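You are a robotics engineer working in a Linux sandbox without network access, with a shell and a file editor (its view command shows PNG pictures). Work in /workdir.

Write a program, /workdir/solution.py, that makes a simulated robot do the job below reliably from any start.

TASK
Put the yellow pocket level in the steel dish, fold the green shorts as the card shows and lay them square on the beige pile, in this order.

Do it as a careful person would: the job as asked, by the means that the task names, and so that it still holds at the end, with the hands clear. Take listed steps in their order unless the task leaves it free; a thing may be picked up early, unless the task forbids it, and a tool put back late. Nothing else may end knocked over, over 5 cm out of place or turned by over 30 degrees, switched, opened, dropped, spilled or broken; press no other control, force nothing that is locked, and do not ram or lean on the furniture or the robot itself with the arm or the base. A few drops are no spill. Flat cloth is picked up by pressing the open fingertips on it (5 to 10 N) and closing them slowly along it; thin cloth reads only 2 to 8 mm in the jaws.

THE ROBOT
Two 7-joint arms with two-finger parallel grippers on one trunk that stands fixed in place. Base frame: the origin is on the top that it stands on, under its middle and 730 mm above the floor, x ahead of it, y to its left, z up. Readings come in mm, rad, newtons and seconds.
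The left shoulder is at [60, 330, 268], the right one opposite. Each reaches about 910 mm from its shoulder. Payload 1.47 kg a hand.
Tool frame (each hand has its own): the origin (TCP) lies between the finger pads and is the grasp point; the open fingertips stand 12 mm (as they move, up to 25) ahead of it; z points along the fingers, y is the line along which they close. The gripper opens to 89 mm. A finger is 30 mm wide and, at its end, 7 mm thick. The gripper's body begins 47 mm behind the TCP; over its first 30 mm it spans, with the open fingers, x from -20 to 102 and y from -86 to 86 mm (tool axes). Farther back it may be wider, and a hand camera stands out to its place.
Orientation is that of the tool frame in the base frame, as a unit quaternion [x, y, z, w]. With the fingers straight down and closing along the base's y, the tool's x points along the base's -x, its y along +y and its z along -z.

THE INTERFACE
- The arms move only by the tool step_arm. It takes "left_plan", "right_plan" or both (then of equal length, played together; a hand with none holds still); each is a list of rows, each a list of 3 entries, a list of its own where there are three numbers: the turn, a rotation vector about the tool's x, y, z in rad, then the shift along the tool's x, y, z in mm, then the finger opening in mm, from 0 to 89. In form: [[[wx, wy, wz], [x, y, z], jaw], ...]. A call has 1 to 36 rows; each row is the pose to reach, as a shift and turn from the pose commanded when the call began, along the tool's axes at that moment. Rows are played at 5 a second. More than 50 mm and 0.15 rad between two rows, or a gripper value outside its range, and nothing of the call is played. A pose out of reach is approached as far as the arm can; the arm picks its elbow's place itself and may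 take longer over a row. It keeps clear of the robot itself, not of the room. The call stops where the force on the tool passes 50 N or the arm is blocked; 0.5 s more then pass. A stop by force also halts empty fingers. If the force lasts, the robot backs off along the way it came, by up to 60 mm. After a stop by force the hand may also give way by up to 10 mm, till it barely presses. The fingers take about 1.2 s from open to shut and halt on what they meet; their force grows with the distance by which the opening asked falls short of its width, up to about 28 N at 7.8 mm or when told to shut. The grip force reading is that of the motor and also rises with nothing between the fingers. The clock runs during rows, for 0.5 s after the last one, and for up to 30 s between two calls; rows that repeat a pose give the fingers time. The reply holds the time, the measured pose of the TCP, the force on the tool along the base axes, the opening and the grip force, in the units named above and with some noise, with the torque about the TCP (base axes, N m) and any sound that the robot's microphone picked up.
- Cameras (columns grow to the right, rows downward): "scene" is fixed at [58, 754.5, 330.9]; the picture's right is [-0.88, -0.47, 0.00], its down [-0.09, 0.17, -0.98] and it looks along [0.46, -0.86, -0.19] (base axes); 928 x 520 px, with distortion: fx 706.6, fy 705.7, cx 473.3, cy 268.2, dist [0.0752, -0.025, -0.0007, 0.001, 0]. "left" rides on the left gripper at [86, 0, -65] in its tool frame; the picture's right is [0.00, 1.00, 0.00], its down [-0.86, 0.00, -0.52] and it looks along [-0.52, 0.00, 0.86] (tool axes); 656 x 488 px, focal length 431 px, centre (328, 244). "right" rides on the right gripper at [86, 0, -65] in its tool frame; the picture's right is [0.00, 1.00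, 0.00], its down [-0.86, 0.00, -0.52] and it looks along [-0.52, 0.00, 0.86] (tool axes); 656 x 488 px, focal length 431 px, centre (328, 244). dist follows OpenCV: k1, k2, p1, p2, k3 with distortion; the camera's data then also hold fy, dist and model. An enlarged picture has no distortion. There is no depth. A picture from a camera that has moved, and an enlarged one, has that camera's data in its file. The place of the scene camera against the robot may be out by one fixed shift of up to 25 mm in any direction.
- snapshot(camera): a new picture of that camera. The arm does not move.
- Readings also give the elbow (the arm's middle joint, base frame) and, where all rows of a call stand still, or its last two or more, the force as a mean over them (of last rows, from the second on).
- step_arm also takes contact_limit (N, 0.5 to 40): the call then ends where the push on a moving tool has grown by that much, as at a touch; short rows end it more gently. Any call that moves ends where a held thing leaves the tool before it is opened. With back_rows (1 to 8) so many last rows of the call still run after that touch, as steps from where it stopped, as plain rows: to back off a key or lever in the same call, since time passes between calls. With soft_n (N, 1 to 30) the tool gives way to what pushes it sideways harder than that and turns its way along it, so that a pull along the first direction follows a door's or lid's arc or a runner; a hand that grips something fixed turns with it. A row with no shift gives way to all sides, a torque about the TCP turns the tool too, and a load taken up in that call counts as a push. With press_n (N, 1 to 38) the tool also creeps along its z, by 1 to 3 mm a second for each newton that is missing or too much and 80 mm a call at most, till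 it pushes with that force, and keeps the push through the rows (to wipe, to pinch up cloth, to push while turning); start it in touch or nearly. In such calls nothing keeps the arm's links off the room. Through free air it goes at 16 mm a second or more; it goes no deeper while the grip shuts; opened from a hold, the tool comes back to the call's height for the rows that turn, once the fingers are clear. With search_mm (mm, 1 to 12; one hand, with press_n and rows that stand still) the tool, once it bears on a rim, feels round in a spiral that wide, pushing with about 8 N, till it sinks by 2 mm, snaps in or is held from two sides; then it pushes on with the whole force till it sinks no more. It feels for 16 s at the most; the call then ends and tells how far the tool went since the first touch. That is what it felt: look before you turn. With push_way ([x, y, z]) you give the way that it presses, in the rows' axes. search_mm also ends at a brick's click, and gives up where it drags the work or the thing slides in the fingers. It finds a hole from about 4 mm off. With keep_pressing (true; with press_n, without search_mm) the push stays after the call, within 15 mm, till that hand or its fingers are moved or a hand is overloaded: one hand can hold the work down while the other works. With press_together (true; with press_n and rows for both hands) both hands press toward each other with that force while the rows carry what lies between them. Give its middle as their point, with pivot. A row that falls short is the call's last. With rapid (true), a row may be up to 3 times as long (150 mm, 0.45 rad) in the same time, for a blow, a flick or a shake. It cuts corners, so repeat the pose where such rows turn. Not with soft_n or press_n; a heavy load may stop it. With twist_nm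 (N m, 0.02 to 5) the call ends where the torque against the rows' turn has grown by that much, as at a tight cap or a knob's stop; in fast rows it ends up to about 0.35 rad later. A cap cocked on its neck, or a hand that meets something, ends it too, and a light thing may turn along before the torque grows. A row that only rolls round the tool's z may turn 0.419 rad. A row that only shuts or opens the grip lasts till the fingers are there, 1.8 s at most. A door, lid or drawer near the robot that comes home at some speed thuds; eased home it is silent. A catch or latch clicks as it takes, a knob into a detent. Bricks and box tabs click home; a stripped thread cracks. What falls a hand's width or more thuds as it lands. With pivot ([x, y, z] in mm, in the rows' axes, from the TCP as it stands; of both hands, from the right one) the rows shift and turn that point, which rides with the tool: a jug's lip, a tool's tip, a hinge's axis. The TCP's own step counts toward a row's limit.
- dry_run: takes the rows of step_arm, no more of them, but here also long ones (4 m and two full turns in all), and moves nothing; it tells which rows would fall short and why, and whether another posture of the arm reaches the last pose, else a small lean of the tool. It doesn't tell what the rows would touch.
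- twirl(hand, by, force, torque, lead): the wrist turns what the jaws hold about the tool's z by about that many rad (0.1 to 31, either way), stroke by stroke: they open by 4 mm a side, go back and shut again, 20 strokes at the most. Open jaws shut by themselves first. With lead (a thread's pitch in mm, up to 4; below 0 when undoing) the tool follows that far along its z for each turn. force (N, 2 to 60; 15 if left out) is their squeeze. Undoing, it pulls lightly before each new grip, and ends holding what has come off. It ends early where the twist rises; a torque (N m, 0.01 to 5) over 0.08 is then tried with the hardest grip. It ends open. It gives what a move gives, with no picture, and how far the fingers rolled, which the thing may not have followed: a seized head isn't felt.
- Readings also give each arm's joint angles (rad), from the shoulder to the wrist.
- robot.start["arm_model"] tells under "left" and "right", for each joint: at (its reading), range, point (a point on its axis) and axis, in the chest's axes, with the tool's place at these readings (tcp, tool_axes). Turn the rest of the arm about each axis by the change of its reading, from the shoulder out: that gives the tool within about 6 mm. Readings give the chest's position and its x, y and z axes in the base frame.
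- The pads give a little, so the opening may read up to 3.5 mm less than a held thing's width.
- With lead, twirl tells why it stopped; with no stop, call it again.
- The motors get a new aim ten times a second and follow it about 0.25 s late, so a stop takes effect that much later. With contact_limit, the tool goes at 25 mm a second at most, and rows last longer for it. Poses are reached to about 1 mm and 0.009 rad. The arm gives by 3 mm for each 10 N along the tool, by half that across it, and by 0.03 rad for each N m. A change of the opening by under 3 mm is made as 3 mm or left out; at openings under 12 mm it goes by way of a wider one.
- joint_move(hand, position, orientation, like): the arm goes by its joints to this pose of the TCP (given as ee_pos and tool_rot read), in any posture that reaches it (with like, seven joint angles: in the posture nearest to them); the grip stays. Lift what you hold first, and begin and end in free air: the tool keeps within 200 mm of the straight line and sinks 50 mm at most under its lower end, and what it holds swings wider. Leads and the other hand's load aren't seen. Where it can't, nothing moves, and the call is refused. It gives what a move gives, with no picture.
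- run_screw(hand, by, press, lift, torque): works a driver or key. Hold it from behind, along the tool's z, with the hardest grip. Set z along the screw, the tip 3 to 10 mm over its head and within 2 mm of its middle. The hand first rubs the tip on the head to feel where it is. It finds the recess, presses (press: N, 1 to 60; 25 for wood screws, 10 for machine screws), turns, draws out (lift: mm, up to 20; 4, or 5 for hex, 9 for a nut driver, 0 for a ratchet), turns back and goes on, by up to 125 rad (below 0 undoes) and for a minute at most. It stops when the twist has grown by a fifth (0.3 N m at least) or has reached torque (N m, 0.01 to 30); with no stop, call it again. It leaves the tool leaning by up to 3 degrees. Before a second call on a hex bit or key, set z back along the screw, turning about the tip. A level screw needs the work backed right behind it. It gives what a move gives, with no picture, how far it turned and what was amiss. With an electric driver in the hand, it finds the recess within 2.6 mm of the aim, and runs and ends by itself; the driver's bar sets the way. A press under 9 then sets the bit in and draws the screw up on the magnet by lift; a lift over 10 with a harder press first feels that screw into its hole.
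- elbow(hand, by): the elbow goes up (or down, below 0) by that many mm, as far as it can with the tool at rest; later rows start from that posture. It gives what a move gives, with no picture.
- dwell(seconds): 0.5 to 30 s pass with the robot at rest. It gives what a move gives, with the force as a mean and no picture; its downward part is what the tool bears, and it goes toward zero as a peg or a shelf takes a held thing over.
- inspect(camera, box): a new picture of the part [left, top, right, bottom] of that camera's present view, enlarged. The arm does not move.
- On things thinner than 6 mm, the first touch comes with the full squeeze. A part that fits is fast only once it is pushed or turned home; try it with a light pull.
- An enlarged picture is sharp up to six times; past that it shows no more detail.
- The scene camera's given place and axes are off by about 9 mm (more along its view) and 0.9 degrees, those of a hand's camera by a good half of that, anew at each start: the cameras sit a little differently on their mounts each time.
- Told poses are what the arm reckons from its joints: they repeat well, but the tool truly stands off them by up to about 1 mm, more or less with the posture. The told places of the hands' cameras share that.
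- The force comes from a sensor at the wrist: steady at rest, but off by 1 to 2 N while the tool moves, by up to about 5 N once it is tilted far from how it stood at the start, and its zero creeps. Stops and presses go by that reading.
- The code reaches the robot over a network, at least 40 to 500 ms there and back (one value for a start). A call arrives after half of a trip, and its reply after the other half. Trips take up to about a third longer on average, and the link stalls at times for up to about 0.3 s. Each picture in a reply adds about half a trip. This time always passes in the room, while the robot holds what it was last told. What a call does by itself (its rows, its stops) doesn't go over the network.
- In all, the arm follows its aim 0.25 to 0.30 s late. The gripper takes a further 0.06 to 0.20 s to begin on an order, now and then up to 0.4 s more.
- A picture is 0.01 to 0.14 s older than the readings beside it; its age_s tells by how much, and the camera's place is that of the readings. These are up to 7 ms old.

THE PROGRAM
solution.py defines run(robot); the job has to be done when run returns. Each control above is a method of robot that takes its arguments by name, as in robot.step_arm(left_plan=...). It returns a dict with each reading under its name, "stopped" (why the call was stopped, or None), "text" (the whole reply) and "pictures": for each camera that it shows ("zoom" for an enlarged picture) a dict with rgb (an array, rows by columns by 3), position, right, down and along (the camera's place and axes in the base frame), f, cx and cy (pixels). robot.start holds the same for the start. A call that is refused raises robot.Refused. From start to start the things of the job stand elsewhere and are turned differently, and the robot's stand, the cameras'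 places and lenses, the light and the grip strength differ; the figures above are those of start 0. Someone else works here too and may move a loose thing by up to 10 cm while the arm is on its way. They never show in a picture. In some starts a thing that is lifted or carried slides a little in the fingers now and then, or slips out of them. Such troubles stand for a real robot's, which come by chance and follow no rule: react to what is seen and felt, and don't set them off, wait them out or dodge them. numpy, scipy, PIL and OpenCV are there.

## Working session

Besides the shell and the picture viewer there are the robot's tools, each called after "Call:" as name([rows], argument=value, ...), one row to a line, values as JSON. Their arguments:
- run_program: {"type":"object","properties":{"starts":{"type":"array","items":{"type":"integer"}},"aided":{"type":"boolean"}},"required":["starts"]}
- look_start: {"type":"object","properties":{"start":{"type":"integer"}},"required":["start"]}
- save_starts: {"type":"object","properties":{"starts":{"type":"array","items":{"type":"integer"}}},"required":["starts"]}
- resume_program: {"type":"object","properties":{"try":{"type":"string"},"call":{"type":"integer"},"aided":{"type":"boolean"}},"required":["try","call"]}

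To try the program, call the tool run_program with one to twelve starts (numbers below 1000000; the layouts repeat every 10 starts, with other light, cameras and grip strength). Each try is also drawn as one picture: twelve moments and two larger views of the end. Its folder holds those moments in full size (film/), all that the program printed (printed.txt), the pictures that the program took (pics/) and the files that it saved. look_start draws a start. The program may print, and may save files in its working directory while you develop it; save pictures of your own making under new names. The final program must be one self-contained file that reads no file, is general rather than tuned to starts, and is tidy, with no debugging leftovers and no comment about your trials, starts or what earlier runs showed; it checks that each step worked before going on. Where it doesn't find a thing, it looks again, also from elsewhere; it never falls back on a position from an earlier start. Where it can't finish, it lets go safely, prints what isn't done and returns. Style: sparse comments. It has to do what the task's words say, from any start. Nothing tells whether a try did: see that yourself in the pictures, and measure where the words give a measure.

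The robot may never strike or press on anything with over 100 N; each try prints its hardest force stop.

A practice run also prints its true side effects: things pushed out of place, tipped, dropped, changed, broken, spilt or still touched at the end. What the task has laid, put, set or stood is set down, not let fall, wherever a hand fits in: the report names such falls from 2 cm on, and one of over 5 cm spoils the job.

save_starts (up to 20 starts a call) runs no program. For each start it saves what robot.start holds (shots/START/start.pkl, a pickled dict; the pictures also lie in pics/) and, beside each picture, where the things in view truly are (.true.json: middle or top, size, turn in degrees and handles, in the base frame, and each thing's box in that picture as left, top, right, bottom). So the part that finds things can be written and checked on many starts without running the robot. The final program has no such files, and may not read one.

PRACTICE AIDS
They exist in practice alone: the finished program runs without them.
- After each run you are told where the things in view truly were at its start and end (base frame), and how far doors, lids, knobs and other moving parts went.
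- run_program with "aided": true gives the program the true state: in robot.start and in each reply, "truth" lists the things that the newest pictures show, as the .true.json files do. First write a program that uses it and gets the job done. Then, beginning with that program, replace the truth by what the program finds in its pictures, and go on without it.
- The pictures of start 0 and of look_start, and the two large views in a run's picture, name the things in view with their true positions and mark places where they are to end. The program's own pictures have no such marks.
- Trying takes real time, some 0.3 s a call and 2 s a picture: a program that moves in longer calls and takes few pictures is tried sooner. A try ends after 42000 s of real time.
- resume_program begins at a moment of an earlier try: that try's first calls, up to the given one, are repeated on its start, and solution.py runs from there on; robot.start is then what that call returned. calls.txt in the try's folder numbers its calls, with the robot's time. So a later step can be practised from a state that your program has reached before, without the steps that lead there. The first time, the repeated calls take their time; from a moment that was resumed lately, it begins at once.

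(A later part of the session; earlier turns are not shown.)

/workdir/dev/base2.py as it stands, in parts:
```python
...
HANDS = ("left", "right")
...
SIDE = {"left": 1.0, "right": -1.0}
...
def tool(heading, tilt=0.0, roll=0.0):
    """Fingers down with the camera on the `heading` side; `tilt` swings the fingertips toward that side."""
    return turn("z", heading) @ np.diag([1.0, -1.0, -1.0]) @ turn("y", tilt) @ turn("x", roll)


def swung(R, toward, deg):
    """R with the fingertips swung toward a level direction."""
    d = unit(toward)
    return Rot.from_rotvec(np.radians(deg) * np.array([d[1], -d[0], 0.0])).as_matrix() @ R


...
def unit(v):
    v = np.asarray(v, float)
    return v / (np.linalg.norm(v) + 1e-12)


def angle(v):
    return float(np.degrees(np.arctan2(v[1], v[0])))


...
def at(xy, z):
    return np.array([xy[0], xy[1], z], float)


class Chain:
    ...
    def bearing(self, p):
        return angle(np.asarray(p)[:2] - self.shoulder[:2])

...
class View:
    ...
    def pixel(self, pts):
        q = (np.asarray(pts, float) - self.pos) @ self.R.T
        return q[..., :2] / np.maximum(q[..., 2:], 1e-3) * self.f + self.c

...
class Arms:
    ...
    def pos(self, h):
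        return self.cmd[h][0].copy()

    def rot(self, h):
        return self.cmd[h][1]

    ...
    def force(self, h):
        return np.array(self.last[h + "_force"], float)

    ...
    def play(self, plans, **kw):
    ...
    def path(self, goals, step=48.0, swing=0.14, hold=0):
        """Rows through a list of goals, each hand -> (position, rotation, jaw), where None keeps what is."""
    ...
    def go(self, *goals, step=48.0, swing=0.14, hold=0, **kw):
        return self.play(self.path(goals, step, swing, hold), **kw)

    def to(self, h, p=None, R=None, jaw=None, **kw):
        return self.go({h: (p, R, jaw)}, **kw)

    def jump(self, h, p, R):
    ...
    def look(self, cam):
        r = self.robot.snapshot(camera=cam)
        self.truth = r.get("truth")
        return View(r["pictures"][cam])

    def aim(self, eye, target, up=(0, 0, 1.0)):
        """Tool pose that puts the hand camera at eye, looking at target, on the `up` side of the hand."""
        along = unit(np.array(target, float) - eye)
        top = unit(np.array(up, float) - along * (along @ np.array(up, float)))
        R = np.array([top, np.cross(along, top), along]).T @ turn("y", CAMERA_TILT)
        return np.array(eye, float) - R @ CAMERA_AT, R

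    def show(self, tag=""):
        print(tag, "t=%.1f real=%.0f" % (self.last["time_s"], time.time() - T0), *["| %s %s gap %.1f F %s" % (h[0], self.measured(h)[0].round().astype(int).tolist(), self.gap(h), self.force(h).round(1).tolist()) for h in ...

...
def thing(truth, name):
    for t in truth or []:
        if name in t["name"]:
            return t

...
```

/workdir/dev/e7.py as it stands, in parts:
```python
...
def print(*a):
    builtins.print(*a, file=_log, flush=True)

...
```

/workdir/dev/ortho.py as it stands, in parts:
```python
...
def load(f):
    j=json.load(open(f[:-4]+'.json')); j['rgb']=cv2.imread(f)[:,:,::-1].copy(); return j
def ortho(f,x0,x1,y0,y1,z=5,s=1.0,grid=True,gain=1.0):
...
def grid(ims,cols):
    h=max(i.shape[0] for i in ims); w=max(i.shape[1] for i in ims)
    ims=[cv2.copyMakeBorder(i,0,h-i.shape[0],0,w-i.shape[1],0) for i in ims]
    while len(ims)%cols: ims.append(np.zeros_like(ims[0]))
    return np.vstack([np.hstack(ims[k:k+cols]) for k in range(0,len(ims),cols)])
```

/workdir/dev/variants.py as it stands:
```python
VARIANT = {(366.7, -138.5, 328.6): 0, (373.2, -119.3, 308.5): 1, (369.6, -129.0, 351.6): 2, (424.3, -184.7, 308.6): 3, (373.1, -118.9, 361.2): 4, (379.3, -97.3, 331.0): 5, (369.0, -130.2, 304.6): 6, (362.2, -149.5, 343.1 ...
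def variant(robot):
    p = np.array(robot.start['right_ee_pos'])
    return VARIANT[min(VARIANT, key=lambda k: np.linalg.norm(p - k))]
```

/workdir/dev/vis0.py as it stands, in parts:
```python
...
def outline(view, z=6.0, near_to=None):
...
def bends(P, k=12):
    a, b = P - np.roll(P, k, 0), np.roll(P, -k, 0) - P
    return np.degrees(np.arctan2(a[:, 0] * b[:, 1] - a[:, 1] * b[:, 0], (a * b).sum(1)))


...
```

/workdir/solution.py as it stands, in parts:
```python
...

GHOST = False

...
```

View /workdir/tmp/a.png

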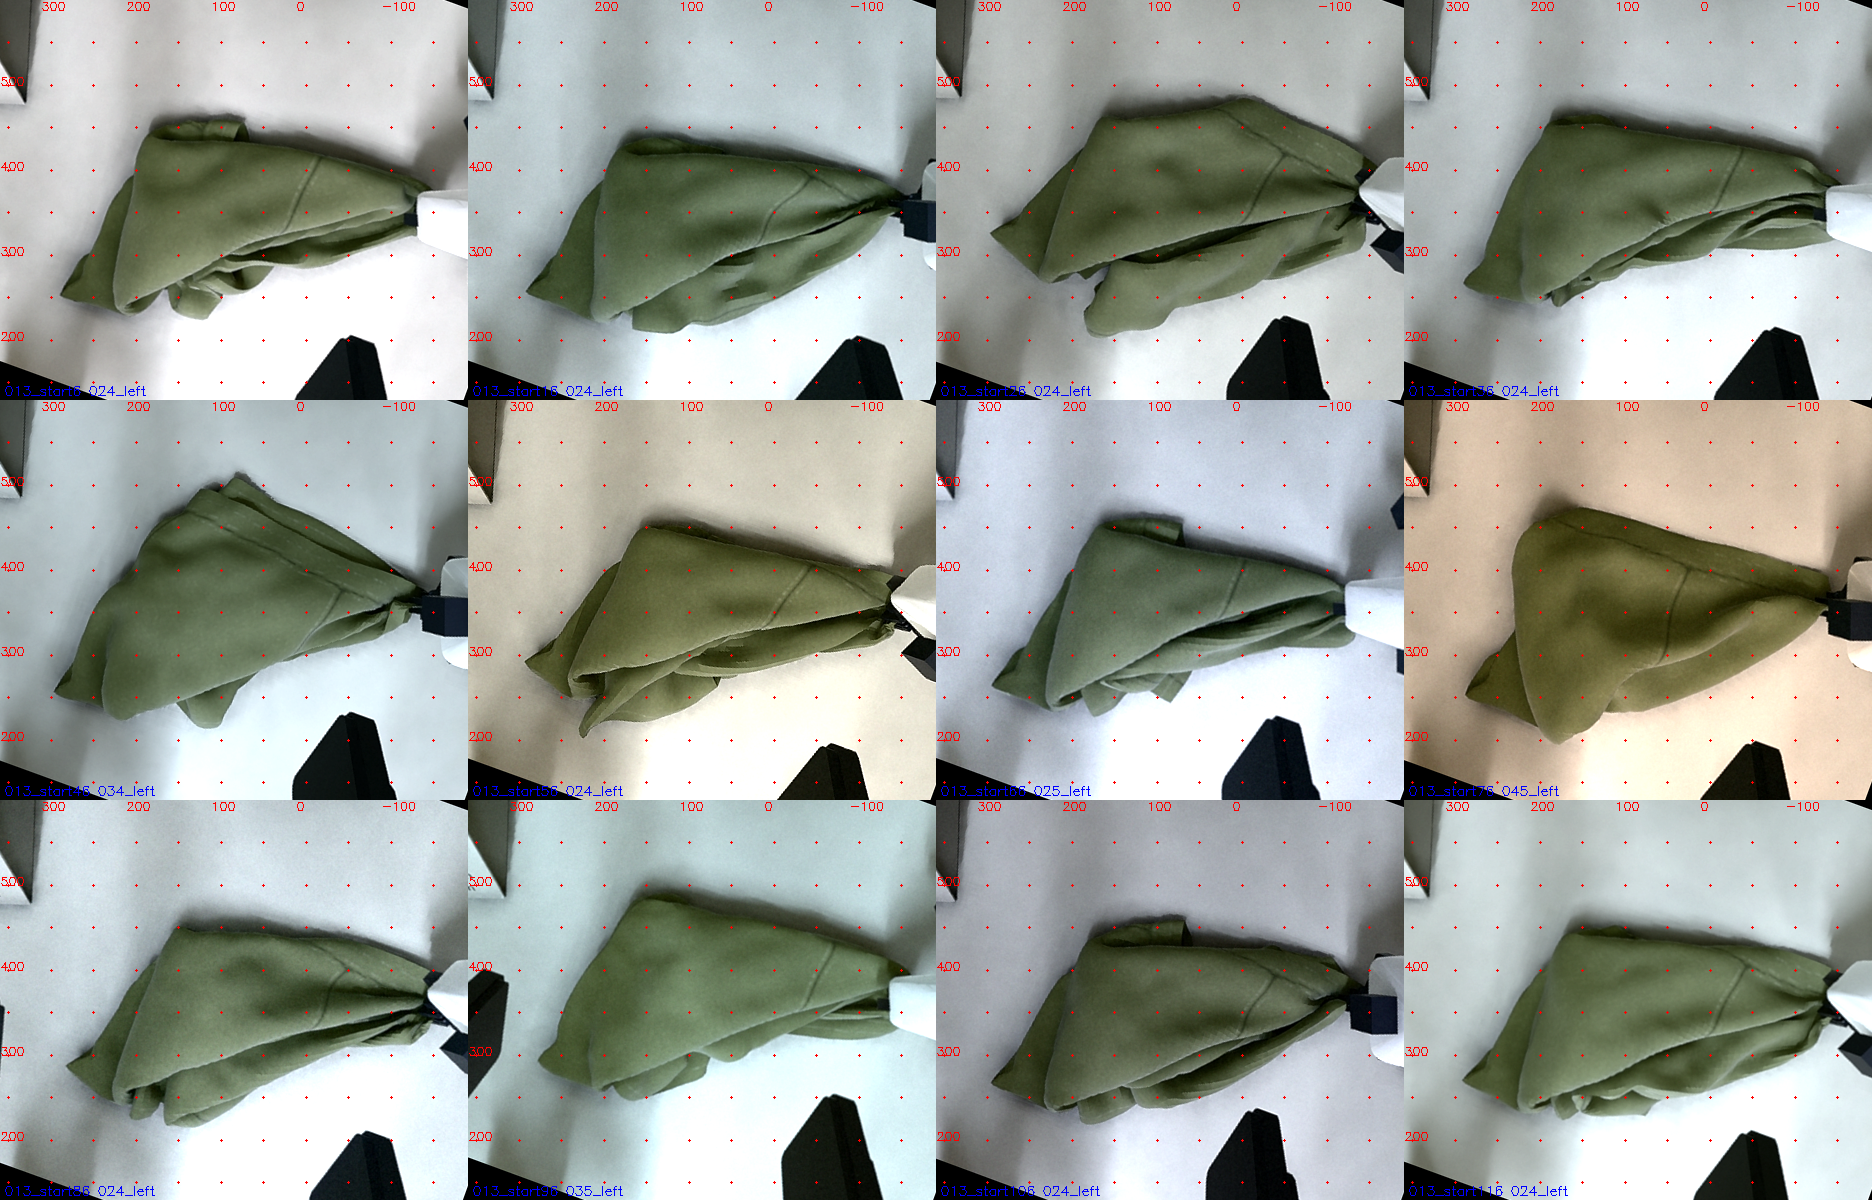

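```bash
cd /workdir; python3 - <<'E'
import sys; sys.path.insert(0,'dev')
from ortho import *
import glob
ims=[]
for s in range(20,30):
    fs=sorted(glob.glob(f'runs/010_start{s}/pics/*left.png'))[1:3]+sorted(glob.glob(f'runs/010_start{s}/pics/*right.png'))[1:2]
    a=[ortho(f,-150,760,-780,850,z=0,s=0.4,gain=1.1,grid=False) for f in fs]
    H,W=a[0].shape[:2]
    Y=850-np.arange(W)/0.4
    im=a[0].copy(); im[:,Y>330]=a[1][:,Y>330]; im[:,Y<-170]=a[2][:,Y<-170]
    for x in range(-100,760,100):
        for y in range(-700,850,100): cv2.circle(im,(int((850-y)*.4),int((760-x)*.4)),1,(0,0,255) if x and y else (255,0,0),-1)
    ims.append(im)
cv2.imwrite('tmp/a.png',grid(ims,3))
E
```

```text
(no output)
```

View /workdir/tmp/a.png

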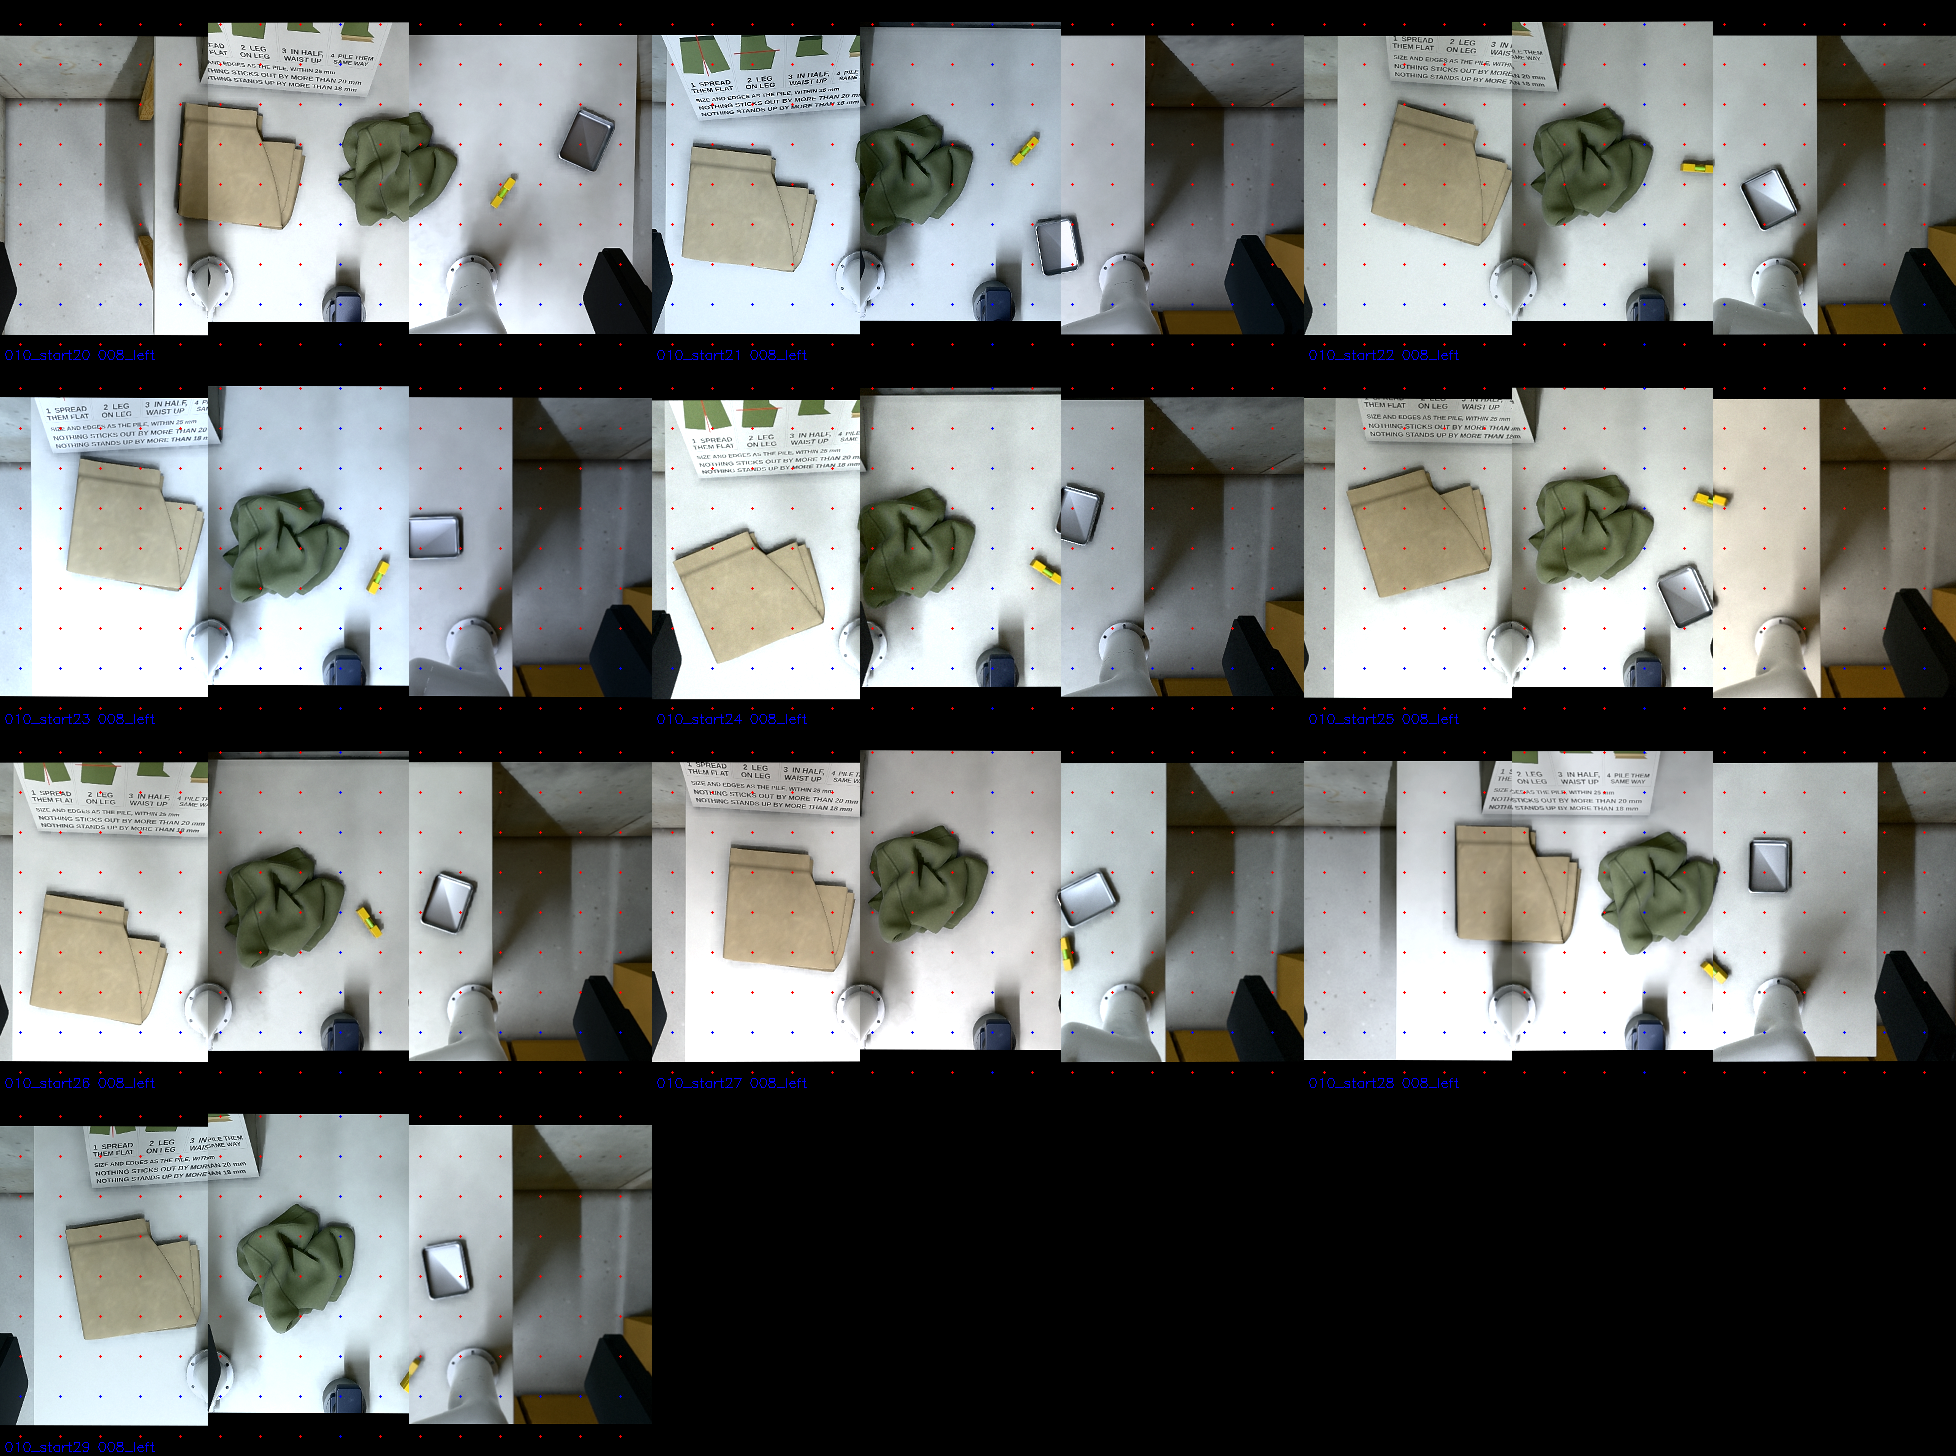

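```bash
cd /workdir; cat > dev/lay.py <<'E'
import json, numpy as np, cv2
def layouts():
    out={}
    for s in range(20,30):
        T=json.load(open(f'/workdir/runs/010_start{s}/truth.json')); d={}
        for t in T:
            for e in t:
                k=e['name']
                if 'beige' in k:
                    if 'pile' not in d or e.get('centre',e.get('top'))[2]>d['pile'].get('centre',d['pile'].get('top'))[2]: d['pile']=e
                else: d[k.split()[-1]]=e
        out[s%10]=d
    return out
if __name__=='__main__':
    for k,d in layouts().items():
        print(k, d.get('pile'), d.get('card',{}).get('centre'), d.get('card',{}).get('yaw'))
E
python3 dev/lay.py
```

```text
0 {'name': 'folded beige shorts', 'centre': [345.0, 255.0, 24.0], 'size': [317.0, 278.0, 16.0], 'yaw': -95.0, 'tilt': 0, 'foot_top_z': [16.0, 32.0]} [612.0, 145.0, 130.0] -95.0
1 {'name': 'folded beige shorts', 'centre': [227.0, 604.0, 24.0], 'size': [317.0, 278.0, 16.0], 'yaw': -95.0, 'tilt': 0, 'foot_top_z': [16.0, 32.0]} [542.0, 535.0, 130.0] -85.0
2 {'name': 'folded beige shorts', 'centre': [326.0, 499.0, 24.0], 'size': [317.0, 278.0, 16.0], 'yaw': -104.0, 'tilt': 0, 'foot_top_z': [16.0, 32.0]} [626.0, 422.0, 130.0] -94.0
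3 {'name': 'folded beige shorts', 'centre': [355.0, 509.0, 24.0], 'size': [317.0, 278.0, 16.0], 'yaw': -98.0, 'tilt': 0, 'foot_top_z': [16.0, 32.0]} None None
4 None [561.0, 528.0, 130.0] -87.0
5 {'name': 'folded beige shorts', 'centre': [355.0, 545.0, 24.0], 'size': [317.0, 278.0, 16.0], 'yaw': -73.0, 'tilt': 0, 'foot_top_z': [16.0, 32.0]} [645.0, 479.0, 130.0] -91.0
6 None [570.0, 542.0, 130.0] -92.0
7 {'name': 'folded beige shorts', 'centre': [310.0, 507.0, 24.0], 'size': [317.0, 278.0, 16.0], 'yaw': -94.0, 'tilt': 0, 'foot_top_z': [16.0, 32.0]} None None
8 {'name': 'folded beige shorts', 'centre': [369.0, 318.0, 24.0], 'size': [317.0, 278.0, 16.0], 'yaw': -90.0, 'tilt': 0, 'foot_top_z': [16.0, 32.0]} [620.0, 200.0, 130.0] -90.0
9 {'name': 'folded beige shorts', 'centre': [306.0, 510.0, 24.0], 'size': [317.0, 278.0, 16.0], 'yaw': -81.0, 'tilt': 0, 'foot_top_z': [16.0, 32.0]} None None
```

```bash
cd /workdir; cat > dev/lay.py <<'E'
import json, numpy as np, cv2
# pile centre, psi; card centre, yaw; dish centre, yaw; heap; right edge; far edge
L={0:((345,255),-5,(612,145),-95,(407,-601),(326,-117),-740,720),
1:((227,604),-5,(542,535),-85,(140,-160),(303,218),-380,685),
2:((326,499),-14,(626,422),-94,(266,-310),(338,153),-430,720),
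3:((355,509),-8,(622,508),-90,(318,-234),(294,156),-430,720),
4:((185,595),22,(561,528),-87,(386,-208),(293,217),-390,685),
5:((355,545),17,(645,479),-91,(186,-99),(339,148),-430,720),
6:((182,597),-8,(570,542),-92,(323,-267),(302,158),-380,685),
7:((310,507),-4,(630,470),-92,(330,-230),(361,179),-430,720),
8:((369,318),0,(620,200),-90,(400,-306),(338,-16),-580,720),
9:((306,510),9,(616,419),-86,(313,-265),(316,119),-430,720)}
def dish_yaw(k):
    for t in json.load(open(f'/workdir/runs/010_start{20+k}/truth.json')):
        for e in t:
            if 'dish' in e['name']: return e['yaw']
def way(d): return np.array([np.cos(np.radians(d)),np.sin(np.radians(d))])
def box(P,c,yaw,sx,sy):
    q=np.abs(np.stack([(P-c)@way(yaw),(P-c)@way(yaw+90)],-1))-np.array([sx,sy])/2
    return np.linalg.norm(np.maximum(q,0),axis=-1)+np.minimum(q.max(-1),0)
def fields(k):
    p,psi,c,cy,d,h,re,fe=L[k]
    hard=lambda P: np.minimum.reduce([box(P,c,cy,420,161),box(P,d,dish_yaw(k),100,130),np.linalg.norm(P-[60,330],axis=-1)-63,np.linalg.norm(P-[60,-330],axis=-1)-63,np.linalg.norm(P,axis=-1)-55,fe-P[...,0],P[...,1]-re,P[...,0]+60])
    soft=lambda P: box(P,p,psi,270,305)
    return hard,soft
if __name__=='__main__':
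    half=np.array([[0,175],[-445,295],[-475,45],[-250,0]])
    poly=np.vstack([half,half[::-1]*[1,-1]]).astype('f4')
    g=np.mgrid[-480:1:15,-300:301:15].reshape(2,-1).T
    pts=np.array([q for q in g if cv2.pointPolygonTest(poly,(float(q[0]),float(q[1])),False)>=0]+list(poly),float)
    C=np.mgrid[200:520:15,-300:300:15].reshape(2,-1).T.astype(float)
    ths=list(range(-180,180,20))
    print('   ',*['%9d'%t for t in ths])
    for k in L:
        hard,soft=fields(k); row=[]
        X=np.mgrid[-300:1000:5,-900:900:5].transpose(1,2,0).astype(float); Hm,Sm=hard(X),soft(X)
        for th in ths:
            Q=(pts[:,:1]+250)*way(th)+pts[:,1:]*way(th+90)
            P=C[:,None]+Q[None]; i=((P-[-300,-900])/5).round().astype(int)
            h=Hm[i[...,0],i[...,1]].min(1); s=Sm[i[...,0],i[...,1]].min(1)
            j=np.argmax(np.minimum(h,10)*3+np.minimum(s,10)+0.1*np.minimum(h,s))
            row.append('%4d/%4d'%(h[j],s[j]))
        print('L%d '%k,*row)
E
python3 dev/lay.py
```

```text
         -180      -160      -140      -120      -100       -80       -60       -40       -20         0        20        40        60        80       100       120       140       160
L0   -25/ 105    3/  31    7/ -51  -15/  52    9/ 138  -13/ 157   -5/ -20  -10/  41   15/  43   15/  93   -7/ 117   -6/  12  -15/  74    6/ 131    7/ 103   11/  34   -2/  38   -9/ 141
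L1     1/ 192   -4/   5   -5/   3   -3/  36   -7/  90   20/ 206   -3/ 189   -2/  77   10/ -31   10/ 155    9/ 165   15/ 148    6/  45    6/  97  -10/  62  -20/  29   10/  33   15/ 125
L2    11/  49   13/   3    9/ -65   15/  15   11/  82    5/   0    2/ -21   13/   9   14/  21    6/  61   -2/  18    8/  23   20/  61   15/ 106   26/  33   14/   5   -7/   8    9/ 117
L3     2/  -4   11/ -39   10/ -79    8/ -51    5/  17    5/  11   11/ -71    5/ -44    7/ -34   12/  -1  -18/  22   -3/  -4   12/ -16   13/  33    9/   0    9/ -34  -11/ -17   -2/  38
L4   -11/ 194   21/  72   10/   4    1/ -55   -7/  38  -15/ 137   -3/  88    0/  -2   14/  19   10/  11  -11/ 118  -17/  78    0/  26    4/ 104    6/ 121    7/  81    1/  23  -19/  88
L5    -8/ 304  -15/   0  -43/  49   -7/ -53  -35/  24   -3/ 153   -7/  -7  -14/ -34   -8/ 207    0/ 169   -6/ 149   -3/  54  -10/  41   -7/ 273   -4/ -67  -30/ -18  -16/ -11  -20/  50
L6    18/ 204   32/  47    8/  -1    0/  40   -5/ 147   12/ 122    0/  77    5/ 100   37/  27   29/  59   -4/ 133    2/ 105   15/  68   36/  96   19/ 129   23/  59    1/  23   20/ 108
L7     1/   0    9/ -36   16/-103   -2/ -56   -2/  29    0/  23   10/ -55   -2/ -22   10/ -70   -1/  15  -18/  22  -12/  22    1/  11   -2/  53   12/  -8   10/ -42  -13/ -27   -8/  61
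L8     0/-104  -46/ 120  -24/ -46  -19/ -19  -44/ 140  -20/ -39  -45/  30  -45/ 115  -45/  75  -20/ -14   -8/ -49  -41/ 114  -36/  70   -9/ -56  -25/  25  -29/  25  -30/  63  -43/  55
L9    15/  29    8/   0    8/ -85   -5/ -26   -7/  68    5/  31    8/ -14    1/  -3    9/ -22   -3/  38   -8/  53  -14/  24   -7/  64   -2/  34   25/  58    8/   6   -4/ -27  -16/ 112
```

```bash
cd /workdir; cat dev/model.py | cut -c1-1500; cat runs/013_start46/calls.txt | head -30 | cut -c1-200
```

```text
MODEL = {'arm_model': {'left': {'at': [0.3721, 0.25429, 0.32917, 1.46625, -0.08203, 1.43449, -2.43875], 'range': [[-3.05433, 3.05433], [-2.02458, 2.05949], [-3.05433, 3.05433], [-0.05236, 3.15905], [-3.05433, 3.05433], [-1.65806, 3.10669], [-3.05433, 3.05433]], 'point': [[60.0, 330.0, 0.0], [60.0, 330.0, 0.0], [128.7, 303.2, 283.6], [167.3, 269.9, 271.1], [438.4, 48.7, 301.1], [438.4, 48.7, 301.1], [496.4, -0.4, 204.2]], 'axis': [[0.0, 0.0, -1.0], [0.3636, 0.9316, 0.0], [-0.2344, 0.0915, -0.9678], [0.6356, 0.7678, -0.0813], [-0.7561, 0.6403, 0.1357], [0.6462, 0.7631, -0.0001], [0.0, 0.0002, 1.0]], 'slides': [False, False, False, False, False, False, False], 'tcp': [496.4, -0.5, 54.4], 'tool_axes': [[-1.0, -0.0002, 0.0], [-0.0002, 1.0, -0.0002], [0.0, -0.0002, -1.0]]}, 'right': {'at': [-1.52001, -0.2597, -0.02635, 1.94709, -0.00698, 1.45351, 1.59715], 'range': [[-3.05433, 3.05433], [-2.02458, 2.05949], [-3.05433, 3.05433], [-0.05236, 3.15905], [-3.05433, 3.05433], [-1.65806, 3.10669], [-3.05433, 3.05433]], 'point': [[60.0, -330.0, 0.0], [60.0, -330.0, 0.0], [56.2, -254.8, 283.2], [57.4, -305.6, 296.7], [65.9, -654.7, 333.8], [65.9, -654.7, 333.8], [67.9, -730.7, 236.8]], 'axis': [[0.0, 0.0, 1.0], [0.9987, 0.0508, 0.0], [-0.013, 0.2565, 0.9665], [0.9997, 0.0252, 0.0068], [0.0258, -0.9929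, -0.1164], [0.9997, 0.026, -0.0002], [-0.0002, -0.0006, -1.0]], 'slides': [False, False, False, False, False, False, False], 'tcp': [67.9, -730.8, 87.0], 'tool_axes': [[-1.0, 0.0003, 0.0002], [
1 3.4 s joint_move
2 7.3 s joint_move
3 7.5 s snapshot
4 10.0 s step_arm
5 11.7 s step_arm
6 12.8 s step_arm
7 13.9 s step_arm
8 15.2 s step_arm
9 15.3 s snapshot
10 16.6 s joint_move
11 16.7 s snapshot
12 18.5 s step_arm
13 20.2 s step_arm
14 23.3 s step_arm
15 24.8 s step_arm
16 26.3 s step_arm
17 26.5 s snapshot
18 28.4 s joint_move
19 28.5 s snapshot
20 30.5 s step_arm
21 30.7 s snapshot
22 32.1 s step_arm
23 37.3 s step_arm
24 41.7 s step_arm
25 45.0 s step_arm
26 47.0 s joint_move
27 47.1 s snapshot
28 49.5 s step_arm
29 49.7 s snapshot
30 51.1 s step_arm
```

```bash
cd /workdir; cat > dev/e8.py <<'E'
import builtins
_log = open("log.txt", "w")
def print(*a):
    builtins.print(*a, file=_log, flush=True)

GHOST = False

def tip(jaw):
    return 25 - 13 * (jaw / 89.0) ** 2

def tr(A, tag=""):
    g = thing(A.last.get("truth") or A.truth, "green")
    if g: print("   T", tag, "c", g["centre"], "own", g["own_corners"], "neck", g["neck"], "top", g["top_z"], "open", g["lies_open"])
    return g

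def near(A, h, xy, heading, period=180):
    b = A.chain[h].bearing(xy)
    return b + (heading - b + period / 2) % period - period / 2

def level_aided(A, truth):
    lv, dish = thing(truth, "level"), thing(truth, "dish")
    d = np.array((dish.get("top") or dish["centre"])[:2])
    for _ in range(5):
        p = np.array(lv["centre"][:2])
        if np.linalg.norm(p - d) < 40: return
        A.jump("right", at(p, 150), tool(near(A, "right", p, lv["yaw"])))
        A.look("right"); lv = thing(A.truth, "level") or lv; p = np.array(lv["centre"][:2])
        R = tool(near(A, "right", p, lv["yaw"]))
        A.go({"right": (at(p, 80), R, 60)}, {"right": (at(p, 29), R, 60)}, hold=1)
        A.to("right", jaw=0); A.show("level")
        R = tool(near(A, "right", d, dish["yaw"] + 90))
        ok = A.go({"right": (at(p, 64),)}, {"right": (at(d, 64), R)}, {"right": (at(d, 34),)}, step=30, hold=1)
        A.to("right", jaw=50); A.to("right", at(A.pos("right"), 200), jaw=60); A.show("level placed")
        A.look("right"); lv = thing(A.truth, "level") or lv

def low(z):
    return max(z, 130) if GHOST else z

def pinch(A, grips, press=8, rows=5, floor=0):
    """grips: hand -> (xy, R, jaw). Hands are already above."""
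    if GHOST:
        A.go({h: (at(xy, 130), R, 0) for h, (xy, R, jaw) in grips.items()}); return
    A.go({h: (at(xy, floor) - (tip(jaw) + 12) * R[:, 2], R, jaw) for h, (xy, R, jaw) in grips.items()}, step=40); A.show("low")
    A.play({h: [(A.pos(h), A.rot(h), j) for j in [jaw] * 2 + list(np.linspace(jaw, 0, rows + 1)[1:]) + [0]] for h, (xy, R, jaw) in grips.items()}, press_n=press); A.show("pinched")

class Pair:
    def __init__(self, A, headings, span=None):
        self.A = A
        d = A.pos("left")[:2] - A.pos("right")[:2]
        self.span, self.axis = span or np.linalg.norm(d), angle(d)
        self.mid = (A.pos("left")[:2] + A.pos("right")[:2]) / 2
        self.delta = headings

    def pose(self, mid, z, axis, toward=(1, 0), by=0):
        return {h: (at(np.array(mid) + SIDE[h] * self.span / 2 * way(axis), low(z)), swung(tool(axis + self.delta[h]), toward, by)) for h in HANDS}

    def tauten(self, mid, z, axis, most, want=2.0):
        A = self.A
        for _ in range(5):
            t = (A.force("right") - A.force("left"))[:2] @ way(axis) / 2
            if t > want or self.span >= most or GHOST: break
            self.span = min(most, self.span + (20 if t < 1 else 8))
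            A.go(self.pose(mid, z, axis)); A.show("span %d" % self.span)

def release(A, hands, jaw=40, up=120, back=(0, 0)):
    A.go(*[{h: (None, None, jaw) for h in hands}] * 3, {h: (A.pos(h) - 50 * A.rot(h)[:, 2],) for h in hands}, {h: (A.pos(h) + at(back, up), None, 89) for h in hands}); A.show("free")

def overview(A, xy, tag, z=660):
    A.jump("right", [260, -380, 380], tool(0))
    A.jump("left", *A.aim(at(xy, z), at(xy, 0), (1, 0, 0)))
    v = A.look("left"); tr(A, tag)
    cv2.imwrite(tag + ".png", rectified(v, xy, 0, 350, 1.0)[:, :, ::-1])
    return v

def rectified(view, centre, theta, half, mm, z=8.0, image=None):
    s = np.arange(half, -half, -mm)
    U, V = np.meshgrid(s, s, indexing="ij")
    P = np.array(centre[:2]) + U[..., None] * way(theta) + V[..., None] * way(theta + 90)
    px = view.pixel(np.dstack([P, np.full_like(U, z)])).astype(np.float32)
    return cv2.remap(view.rgb if image is None else image, px[..., 0], px[..., 1], cv2.INTER_LINEAR)

def corner_at(P, i):
    n = len(P)
    return P[i], unit(P[(i + 25) % n] - P[(i + 4) % n]), unit(P[(i - 25) % n] - P[(i - 4) % n])

def corner_by(P, q, r=40):
    return corner_at(P, int(np.argmax(np.where(np.linalg.norm(P - q, axis=1) < r, bends(P), -999))))

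def extreme(P, d):
    return corner_by(P, P[np.argmax(P @ way(d))], 25)

def perp(v):
    return np.array([-v[1], v[0]])

def seam_grips(first, last, along, inset):
    """Two corners of an edge, taken counter-clockwise: the points to pinch and the edge's way at each."""
    e = unit(last[0] - first[0])
    out = []
    for T, d, s in ((first[0], first[1], 1), (last[0], -last[2], -1)):
        d = d if d @ e > 0.75 else e
        out.append((T + s * along * d + inset * perp(d), angle(d)))
    return out

def run(robot):
    A = Arms(robot)
    k = variant(robot)
    sequential = k % 3 == 2
    inset, jaw = [(18, 64), (28, 56)][k % 2]
    profile = [[(200, 600)], [(190, 595), (290, 470), (290, 330)], [(190, 595), (280, 335)]][k // 4]
    short, roll3 = [(5, 0), (20, 0), (5, -20), (20, -20)][(k + k // 4) % 4]
    print("variant", k, "sequential", sequential, "grip", inset, jaw, "profile", profile, "C", short, roll3)
    A.jump("left", [300, 400, 400], tool(0))
    if not GHOST: level_aided(A, robot.start["truth"])
    v = overview(A, [310, 150], "A", 520); g = tr(A)
    P = outline(v, 6)
    c = np.array(g["centre"][:2])
    grips = {}
    for h, q, d in (("right", c + [156, -50], 20), ("left", c + [-47, 132], 26)):
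        T, e1, e2 = corner_by(P, q, 25)
        m = unit(e1 + e2)
        grips[h] = T + d * m, tool(angle(-m)), 60
        print("corner", h, T, angle(-m))
    A.jump("left", at(grips["left"][0], 170), grips["left"][1]); A.jump("right", at(grips["right"][0], 170), grips["right"][1])
    if sequential:
        pinch(A, {"right": grips["right"]})
        A.go({"right": (at(A.pos("right"), low(100)),)}, {"right": ([420, -60, 250], tool(-60))})
        if not GHOST:
            T, e1, e2 = corner_by(outline(A.look("left"), 5), grips["left"][0], 50); m = unit(e1 + e2)
            grips["left"] = T + 30 * m, tool(angle(-m)), 60
            A.go({"left": (at(grips["left"][0], 120), grips["left"][1])})
        pinch(A, {"left": grips["left"]})
    else:
        pinch(A, grips)
    S = Pair(A, {"right": 180, "left": 0}, 540)
    A.go({h: (at(A.pos(h), max(A.pos(h)[2], low(110))),) for h in HANDS}, S.pose([330, 20], 480, 100), hold=1); A.show("hung 1")
    S.tauten([330, 20], 480, 100, 620, 2.5)
    A.look("scene"); A.look("right"); A.look("left"); tr(A)
    S.span -= 10
    A.go(S.pose([230, -50], 465, 90), S.pose([230, -50], 440, 90),
         {"right": ([450, -60, 220], tool(-45)), "left": ([270, 370, 220], tool(105))},
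         {"right": ([570, 110, low(35)], tool(0)), "left": ([290, 400, low(55)], tool(120))}); A.show("laid 1")
    W = A.pos("right")[:2]
    release(A, HANDS)
    P = outline(overview(A, [350, 100], "B"), 6)
    W1, H1 = corner_by(P, W + [15, 0], 45), extreme(P, -125)
    if GHOST: W1, H1 = (np.array([585., 115]), way(127), way(217)), (np.array([230., -150]), way(37), way(120))
    (ph, ah), (pw, aw) = seam_grips(H1, W1, 22, inset)
    print("W1", W1[0], aw, "H1", H1[0], ah, np.linalg.norm(W1[0] - H1[0]))
    grips = {"left": (pw, tool(aw + 180), jaw), "right": (ph, tool(ah), jaw)}
    for h in HANDS: A.jump(h, at(grips[h][0], 170), grips[h][1]); A.look(h)
    pinch(A, grips)
    S = Pair(A, {"right": 0, "left": 180}); S.span = min(S.span, 400)
    A.go({h: (at(A.pos(h), low(110)),) for h in HANDS}, S.pose([260, 10], 605, 90), hold=1); A.show("hung 2")
    S.tauten([260, 10], 605, 90, 460)
    A.look("scene"); A.look("right"); A.look("left"); tr(A)
    A.go(*[S.pose([x, 10], z, 90) for x, z in profile + [(535, 75), (572, 33)]]); A.show("laid 2")
    ends = {h: A.pos(h)[:2] for h in HANDS}
    release(A, HANDS)
    P = outline(overview(A, [350, 40], "C"), 6)
    W1, H1 = corner_by(P, ends["left"] + [18, 22], 40), corner_by(P, ends["right"] + [18, -22], 40)
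    W2, H2 = extreme(P, 120), extreme(P, -172)
    if GHOST: W1, H1, W2, H2 = (np.array([590., 240]), way(165), way(-90)), (np.array([590., -220]), way(90), way(175)), (np.array([272., 325]), way(-120), way(-15)), (np.array([180., -50]), way(-35), way(60))
    (pw, aw), (ph, ah) = seam_grips(W2, H2, 22, inset)
    print("W1", W1[0], "H1", H1[0], "W2", W2[0], aw, "H2", H2[0], ah, np.linalg.norm(W2[0] - H2[0]))
    grips = {"left": (pw, tool(aw), jaw), "right": (ph, tool(ah + 180), jaw)}
    for h in HANDS: A.jump(h, at(grips[h][0], 170), grips[h][1]); A.look(h)
    pinch(A, grips)
    e = unit(W1[0] - H1[0]); theta = angle(e) - 15
    b = way(theta + 90)
    end = {"left": W1[0] - 22 * e + (inset + short) * perp(e), "right": H1[0] + 22 * e + (inset + short) * perp(e)}
    r = {"left": 170 - inset, "right": 290 - inset}
    apex = {h: at(end[h] + (r[h] - short) * b, r[h]) for h in HANDS}
    hd = {"left": 180, "right": 0}
    A.go({h: (at(A.pos(h), low(70)),) for h in HANDS}, {h: (apex[h], tool(theta + hd[h])) for h in HANDS}, step=36); A.show("apex")
    A.look("scene"); A.look("right"); A.look("left")
    A.go({h: (at(end[h] + 30 * b, low(65)), swung(tool(angle(e) + hd[h]), -b, roll3)) for h in HANDS}, {h: (at(end[h], low(36)),) for h in HANDS}, step=36); A.show("laid 3")
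    release(A, HANDS)
    P = outline(overview(A, [400, 40], "D"), 8)

    if GHOST: P = np.array([W1[0], H1[0], [340, -190], [430, 282]]); P = np.vstack([np.linspace(P[i - 1], P[i], 200) for i in range(4)])
    a = way(theta)
    u, w = P @ a, P @ b
    line = np.percentile(u, 96) - 268
    band = w[np.abs(u - line) < 12]
    pl, pr = line * a + (band.max() - 26) * b, line * a + (band.min() + 30) * b
    print("D grips", pl, pr, "length", np.ptp(u), "width", np.ptp(w), np.ptp(band))
    if np.ptp(band) < 225: return
    djaw = [80, 60][k // 2 % 2]
    grips = {"left": (pl, tool(theta - 90), djaw), "right": (pr, tool(theta - 90, np.clip((pr[0] - 535) * 0.6, 0, 30)), djaw)}
    for h in ("right", "left"): A.jump(h, at(grips[h][0], 170), grips[h][1])
    pinch(A, grips, press=9, rows=6)
    D = Pair(A, {"right": 180, "left": 180})
    A.go({h: (A.pos(h) + [0, 0, 60],) for h in HANDS}, D.pose([420, 100], 340, 125), D.pose([440, 250], 345, 92), hold=1); A.show("hung 4")
    D.tauten([440, 250], 345, 92, D.span + 25)
    A.look("scene"); A.look("right"); tr(A)
    end = np.array([215, 275 + D.span / 2])
    A.go(D.pose(end + [255, 0], 345, 92), D.pose(end + [255, 0], 335, 92), D.pose(end + [40, 0], 110, 92), D.pose(end, 72, 92)); A.show("laid 4")
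    A.to("right", at(A.pos("right"), low(42)))
    release(A, HANDS, back=(40, -40))
    overview(A, [300, 420], "E")
E
cd dev; cat base2.py model.py variants.py vis0.py e8.py | sed 's/^GHOST = False/GHOST = True/' > ../solution.py
```

```text
(no output)
```

Call:
run_program(starts=[6,26], aided=true)

```text
start 6: the program ran to its end; ended at 82 s after 44 calls; force stops 0; side effects: none; picture: runs/014_start6/film.png
truly, at the start (base frame, mm): yellow pocket level middle [276.0, -66.0, 16.0], turned -144.0 degrees; steel dish top [323.0, -267.0, 4.0], turned -109.0 degrees; green work shorts middle [302.0, 158.0, 27.0], its own corners (two of the hem, then the upper outer ends) [[271.0, 183.0, 1.0], [240.0, 81.0, 1.0], [432.0, 109.0, 2.0], [342.0, 224.0, 1.0]], the middle of its top edge [396.0, 256.0, 1.0], 24% lying open; steel dish middle [323.0, -267.0, 10.0], turned -109.0 degrees
truly, at the end (base frame, mm): yellow pocket level middle [276.0, -66.0, 16.0], turned -144.0 degrees; steel dish top [323.0, -267.0, 4.0], turned -109.0 degrees; green work shorts middle [302.0, 158.0, 27.0], its own corners (two of the hem, then the upper outer ends) [[271.0, 183.0, 1.0], [240.0, 81.0, 1.0], [432.0, 109.0, 2.0], [342.0, 224.0, 1.0]], the middle of its top edge [396.0, 256.0, 1.0], 24% lying open; steel dish middle [323.0, -267.0, 10.0], turned -109.0 degrees

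start 26: the program ran to its end; ended at 91 s after 46 calls; force stops 0; side effects: none; picture: runs/014_start26/film.png
truly, at the start (base frame, mm): yellow pocket level middle [276.0, -66.0, 16.0], turned -144.0 degrees; steel dish top [323.0, -267.0, 4.0], turned -109.0 degrees; green work shorts middle [302.0, 158.0, 27.0], its own corners (two of the hem, then the upper outer ends) [[271.0, 183.0, 1.0], [240.0, 81.0, 1.0], [432.0, 109.0, 2.0], [342.0, 224.0, 1.0]], the middle of its top edge [396.0, 256.0, 1.0], 24% lying open; steel dish middle [323.0, -267.0, 10.0], turned -109.0 degrees; folding card middle [570.0, 542.0, 130.0], turned -92.0 degrees
truly, at the end (base frame, mm): yellow pocket level middle [276.0, -66.0, 16.0], turned -144.0 degrees; steel dish top [323.0, -267.0, 4.0], turned -109.0 degrees; green work shorts middle [302.0, 158.0, 27.0], its own corners (two of the hem, then the upper outer ends) [[271.0, 183.0, 1.0], [240.0, 81.0, 1.0], [432.0, 109.0, 2.0], [342.0, 224.0, 1.0]], the middle of its top edge [396.0, 256.0, 1.0], 24% lying open; steel dish middle [323.0, -267.0, 10.0], turned -109.0 degrees
```

```bash
cd /workdir; cut -c1-230 runs/014_start26/log.txt | grep -v "   T "
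```

```text
variant 2 sequential True grip 18 64 profile [(200, 600)] C 5 -20
corner right [461.2 108.4] -9.779966381945846
corner left [262.7 286.6] 89.8267013818339
hung 1 t=23.6 real=91 | l [284, 286, 480] gap 0.0 F [0.4, 0.0, -0.1] | r [377, -246, 479] gap 0.0 F [0.3, 0.0, 0.1]
laid 1 t=29.9 real=118 | l [289, 400, 129] gap 0.0 F [0.5, -0.2, 0.3] | r [570, 112, 131] gap 0.0 F [-0.3, 0.4, -0.1]
free t=32.8 real=131 | l [289, 400, 250] gap 79.2 F [0.5, 0.3, -0.1] | r [570, 110, 250] gap 79.2 F [0.3, -0.1, 0.0]
W1 [585. 115.] 37.00000000000001 H1 [ 230. -150.] 37.0 443.00112866673373
hung 2 t=50.9 real=212 | l [258, 211, 604] gap 0.0 F [0.2, 0.4, 0.0] | r [261, -191, 605] gap 0.0 F [0.1, -0.2, 0.0]
laid 2 t=56.4 real=247 | l [571, 210, 129] gap 0.0 F [0.8, 0.0, -0.1] | r [571, -190, 129] gap 0.0 F [0.1, -0.3, 0.2]
free t=60.1 real=263 | l [571, 210, 250] gap 88.8 F [0.5, 0.1, 0.0] | r [572, -190, 249] gap 88.8 F [0.1, -0.1, 0.3]
W1 [590. 240.] H1 [ 590. -220.] W2 [272. 325.] -119.99999999999999 H2 [180. -50.] -120.00000000000001 386.1204475290062
apex t=77.6 real=342 | l [426, 255, 152] gap 0.0 F [0.5, 0.3, 0.2] | r [310, -129, 272] gap 0.0 F [-0.1, -0.2, -0.1]
laid 3 t=81.6 real=367 | l [566, 217, 130] gap 0.0 F [0.1, -0.4, 0.3] | r [567, -198, 131] gap 0.0 F [0.1, -0.3, 0.4]
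   stopped: stopped in row 6 (right hand): the arm was blocked (hand on something outside); the commanded pose is now the measured one
free t=84.3 real=379 | l [576, 214, 160] gap 59.1 F [0.3, 0.3, -0.5] | r [573, -200, 159] gap 64.7 F [0.0, -0.5, 0.4]
D grips [404.2  12.2] [563.9 -30.6] length 480.05286657992957 width 284.47529284771645 221.26056097845117
```

```bash
cd /workdir; cut -c1-230 runs/014_start6/log.txt | grep -v "   T " | tail -8; cd dev; python3 - <<'E'
s=open('e8.py').read()
s=s.replace("short, roll3 = [(5, 0), (20, 0), (5, -20), (20, -20)][(k + k // 4) % 4]","short, roll3 = [(0, 0), (10, 0), (20, 0), (10, 20)][(k + k // 4) % 4]")
s=s.replace("if np.ptp(band) < 225: return","if np.ptp(band) < 215 or np.ptp(band) > 310: return")
open('e8.py','w').write(s)
E
cat base2.py model.py variants.py vis0.py e8.py > ../solution.py
```

```text
hung 2 t=44.9 real=195 | l [260, 209, 605] gap 0.0 F [0.4, -0.4, 0.3] | r [260, -191, 605] gap 0.0 F [0.1, 0.1, 0.1]
laid 2 t=49.3 real=224 | l [572, 210, 130] gap 0.0 F [0.2, -0.1, 0.2] | r [572, -189, 130] gap 0.0 F [0.1, 0.0, 0.4]
free t=52.1 real=236 | l [571, 209, 252] gap 88.4 F [0.1, -0.1, 0.6] | r [572, -189, 250] gap 88.8 F [-0.1, -0.1, 0.3]
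W1 [590. 240.] H1 [ 590. -220.] W2 [272. 325.] -119.99999999999999 H2 [180. -50.] -120.00000000000001 386.1204475290062
apex t=69.4 real=316 | l [425, 256, 151] gap 0.0 F [0.3, -0.2, -0.1] | r [309, -128, 273] gap 0.0 F [-0.3, 0.1, 0.2]
laid 3 t=72.5 real=336 | l [567, 218, 129] gap 0.0 F [0.2, -0.5, -0.1] | r [567, -198, 129] gap 0.0 F [-0.2, -0.2, 0.3]
free t=76.3 real=352 | l [567, 218, 249] gap 88.4 F [0.3, -0.4, 0.4] | r [567, -199, 249] gap 88.8 F [-0.4, 0.2, -0.1]
D grips [404.2  12.2] [563.9 -30.6] length 480.05286657992957 width 284.47529284771645 221.26056097845117
```

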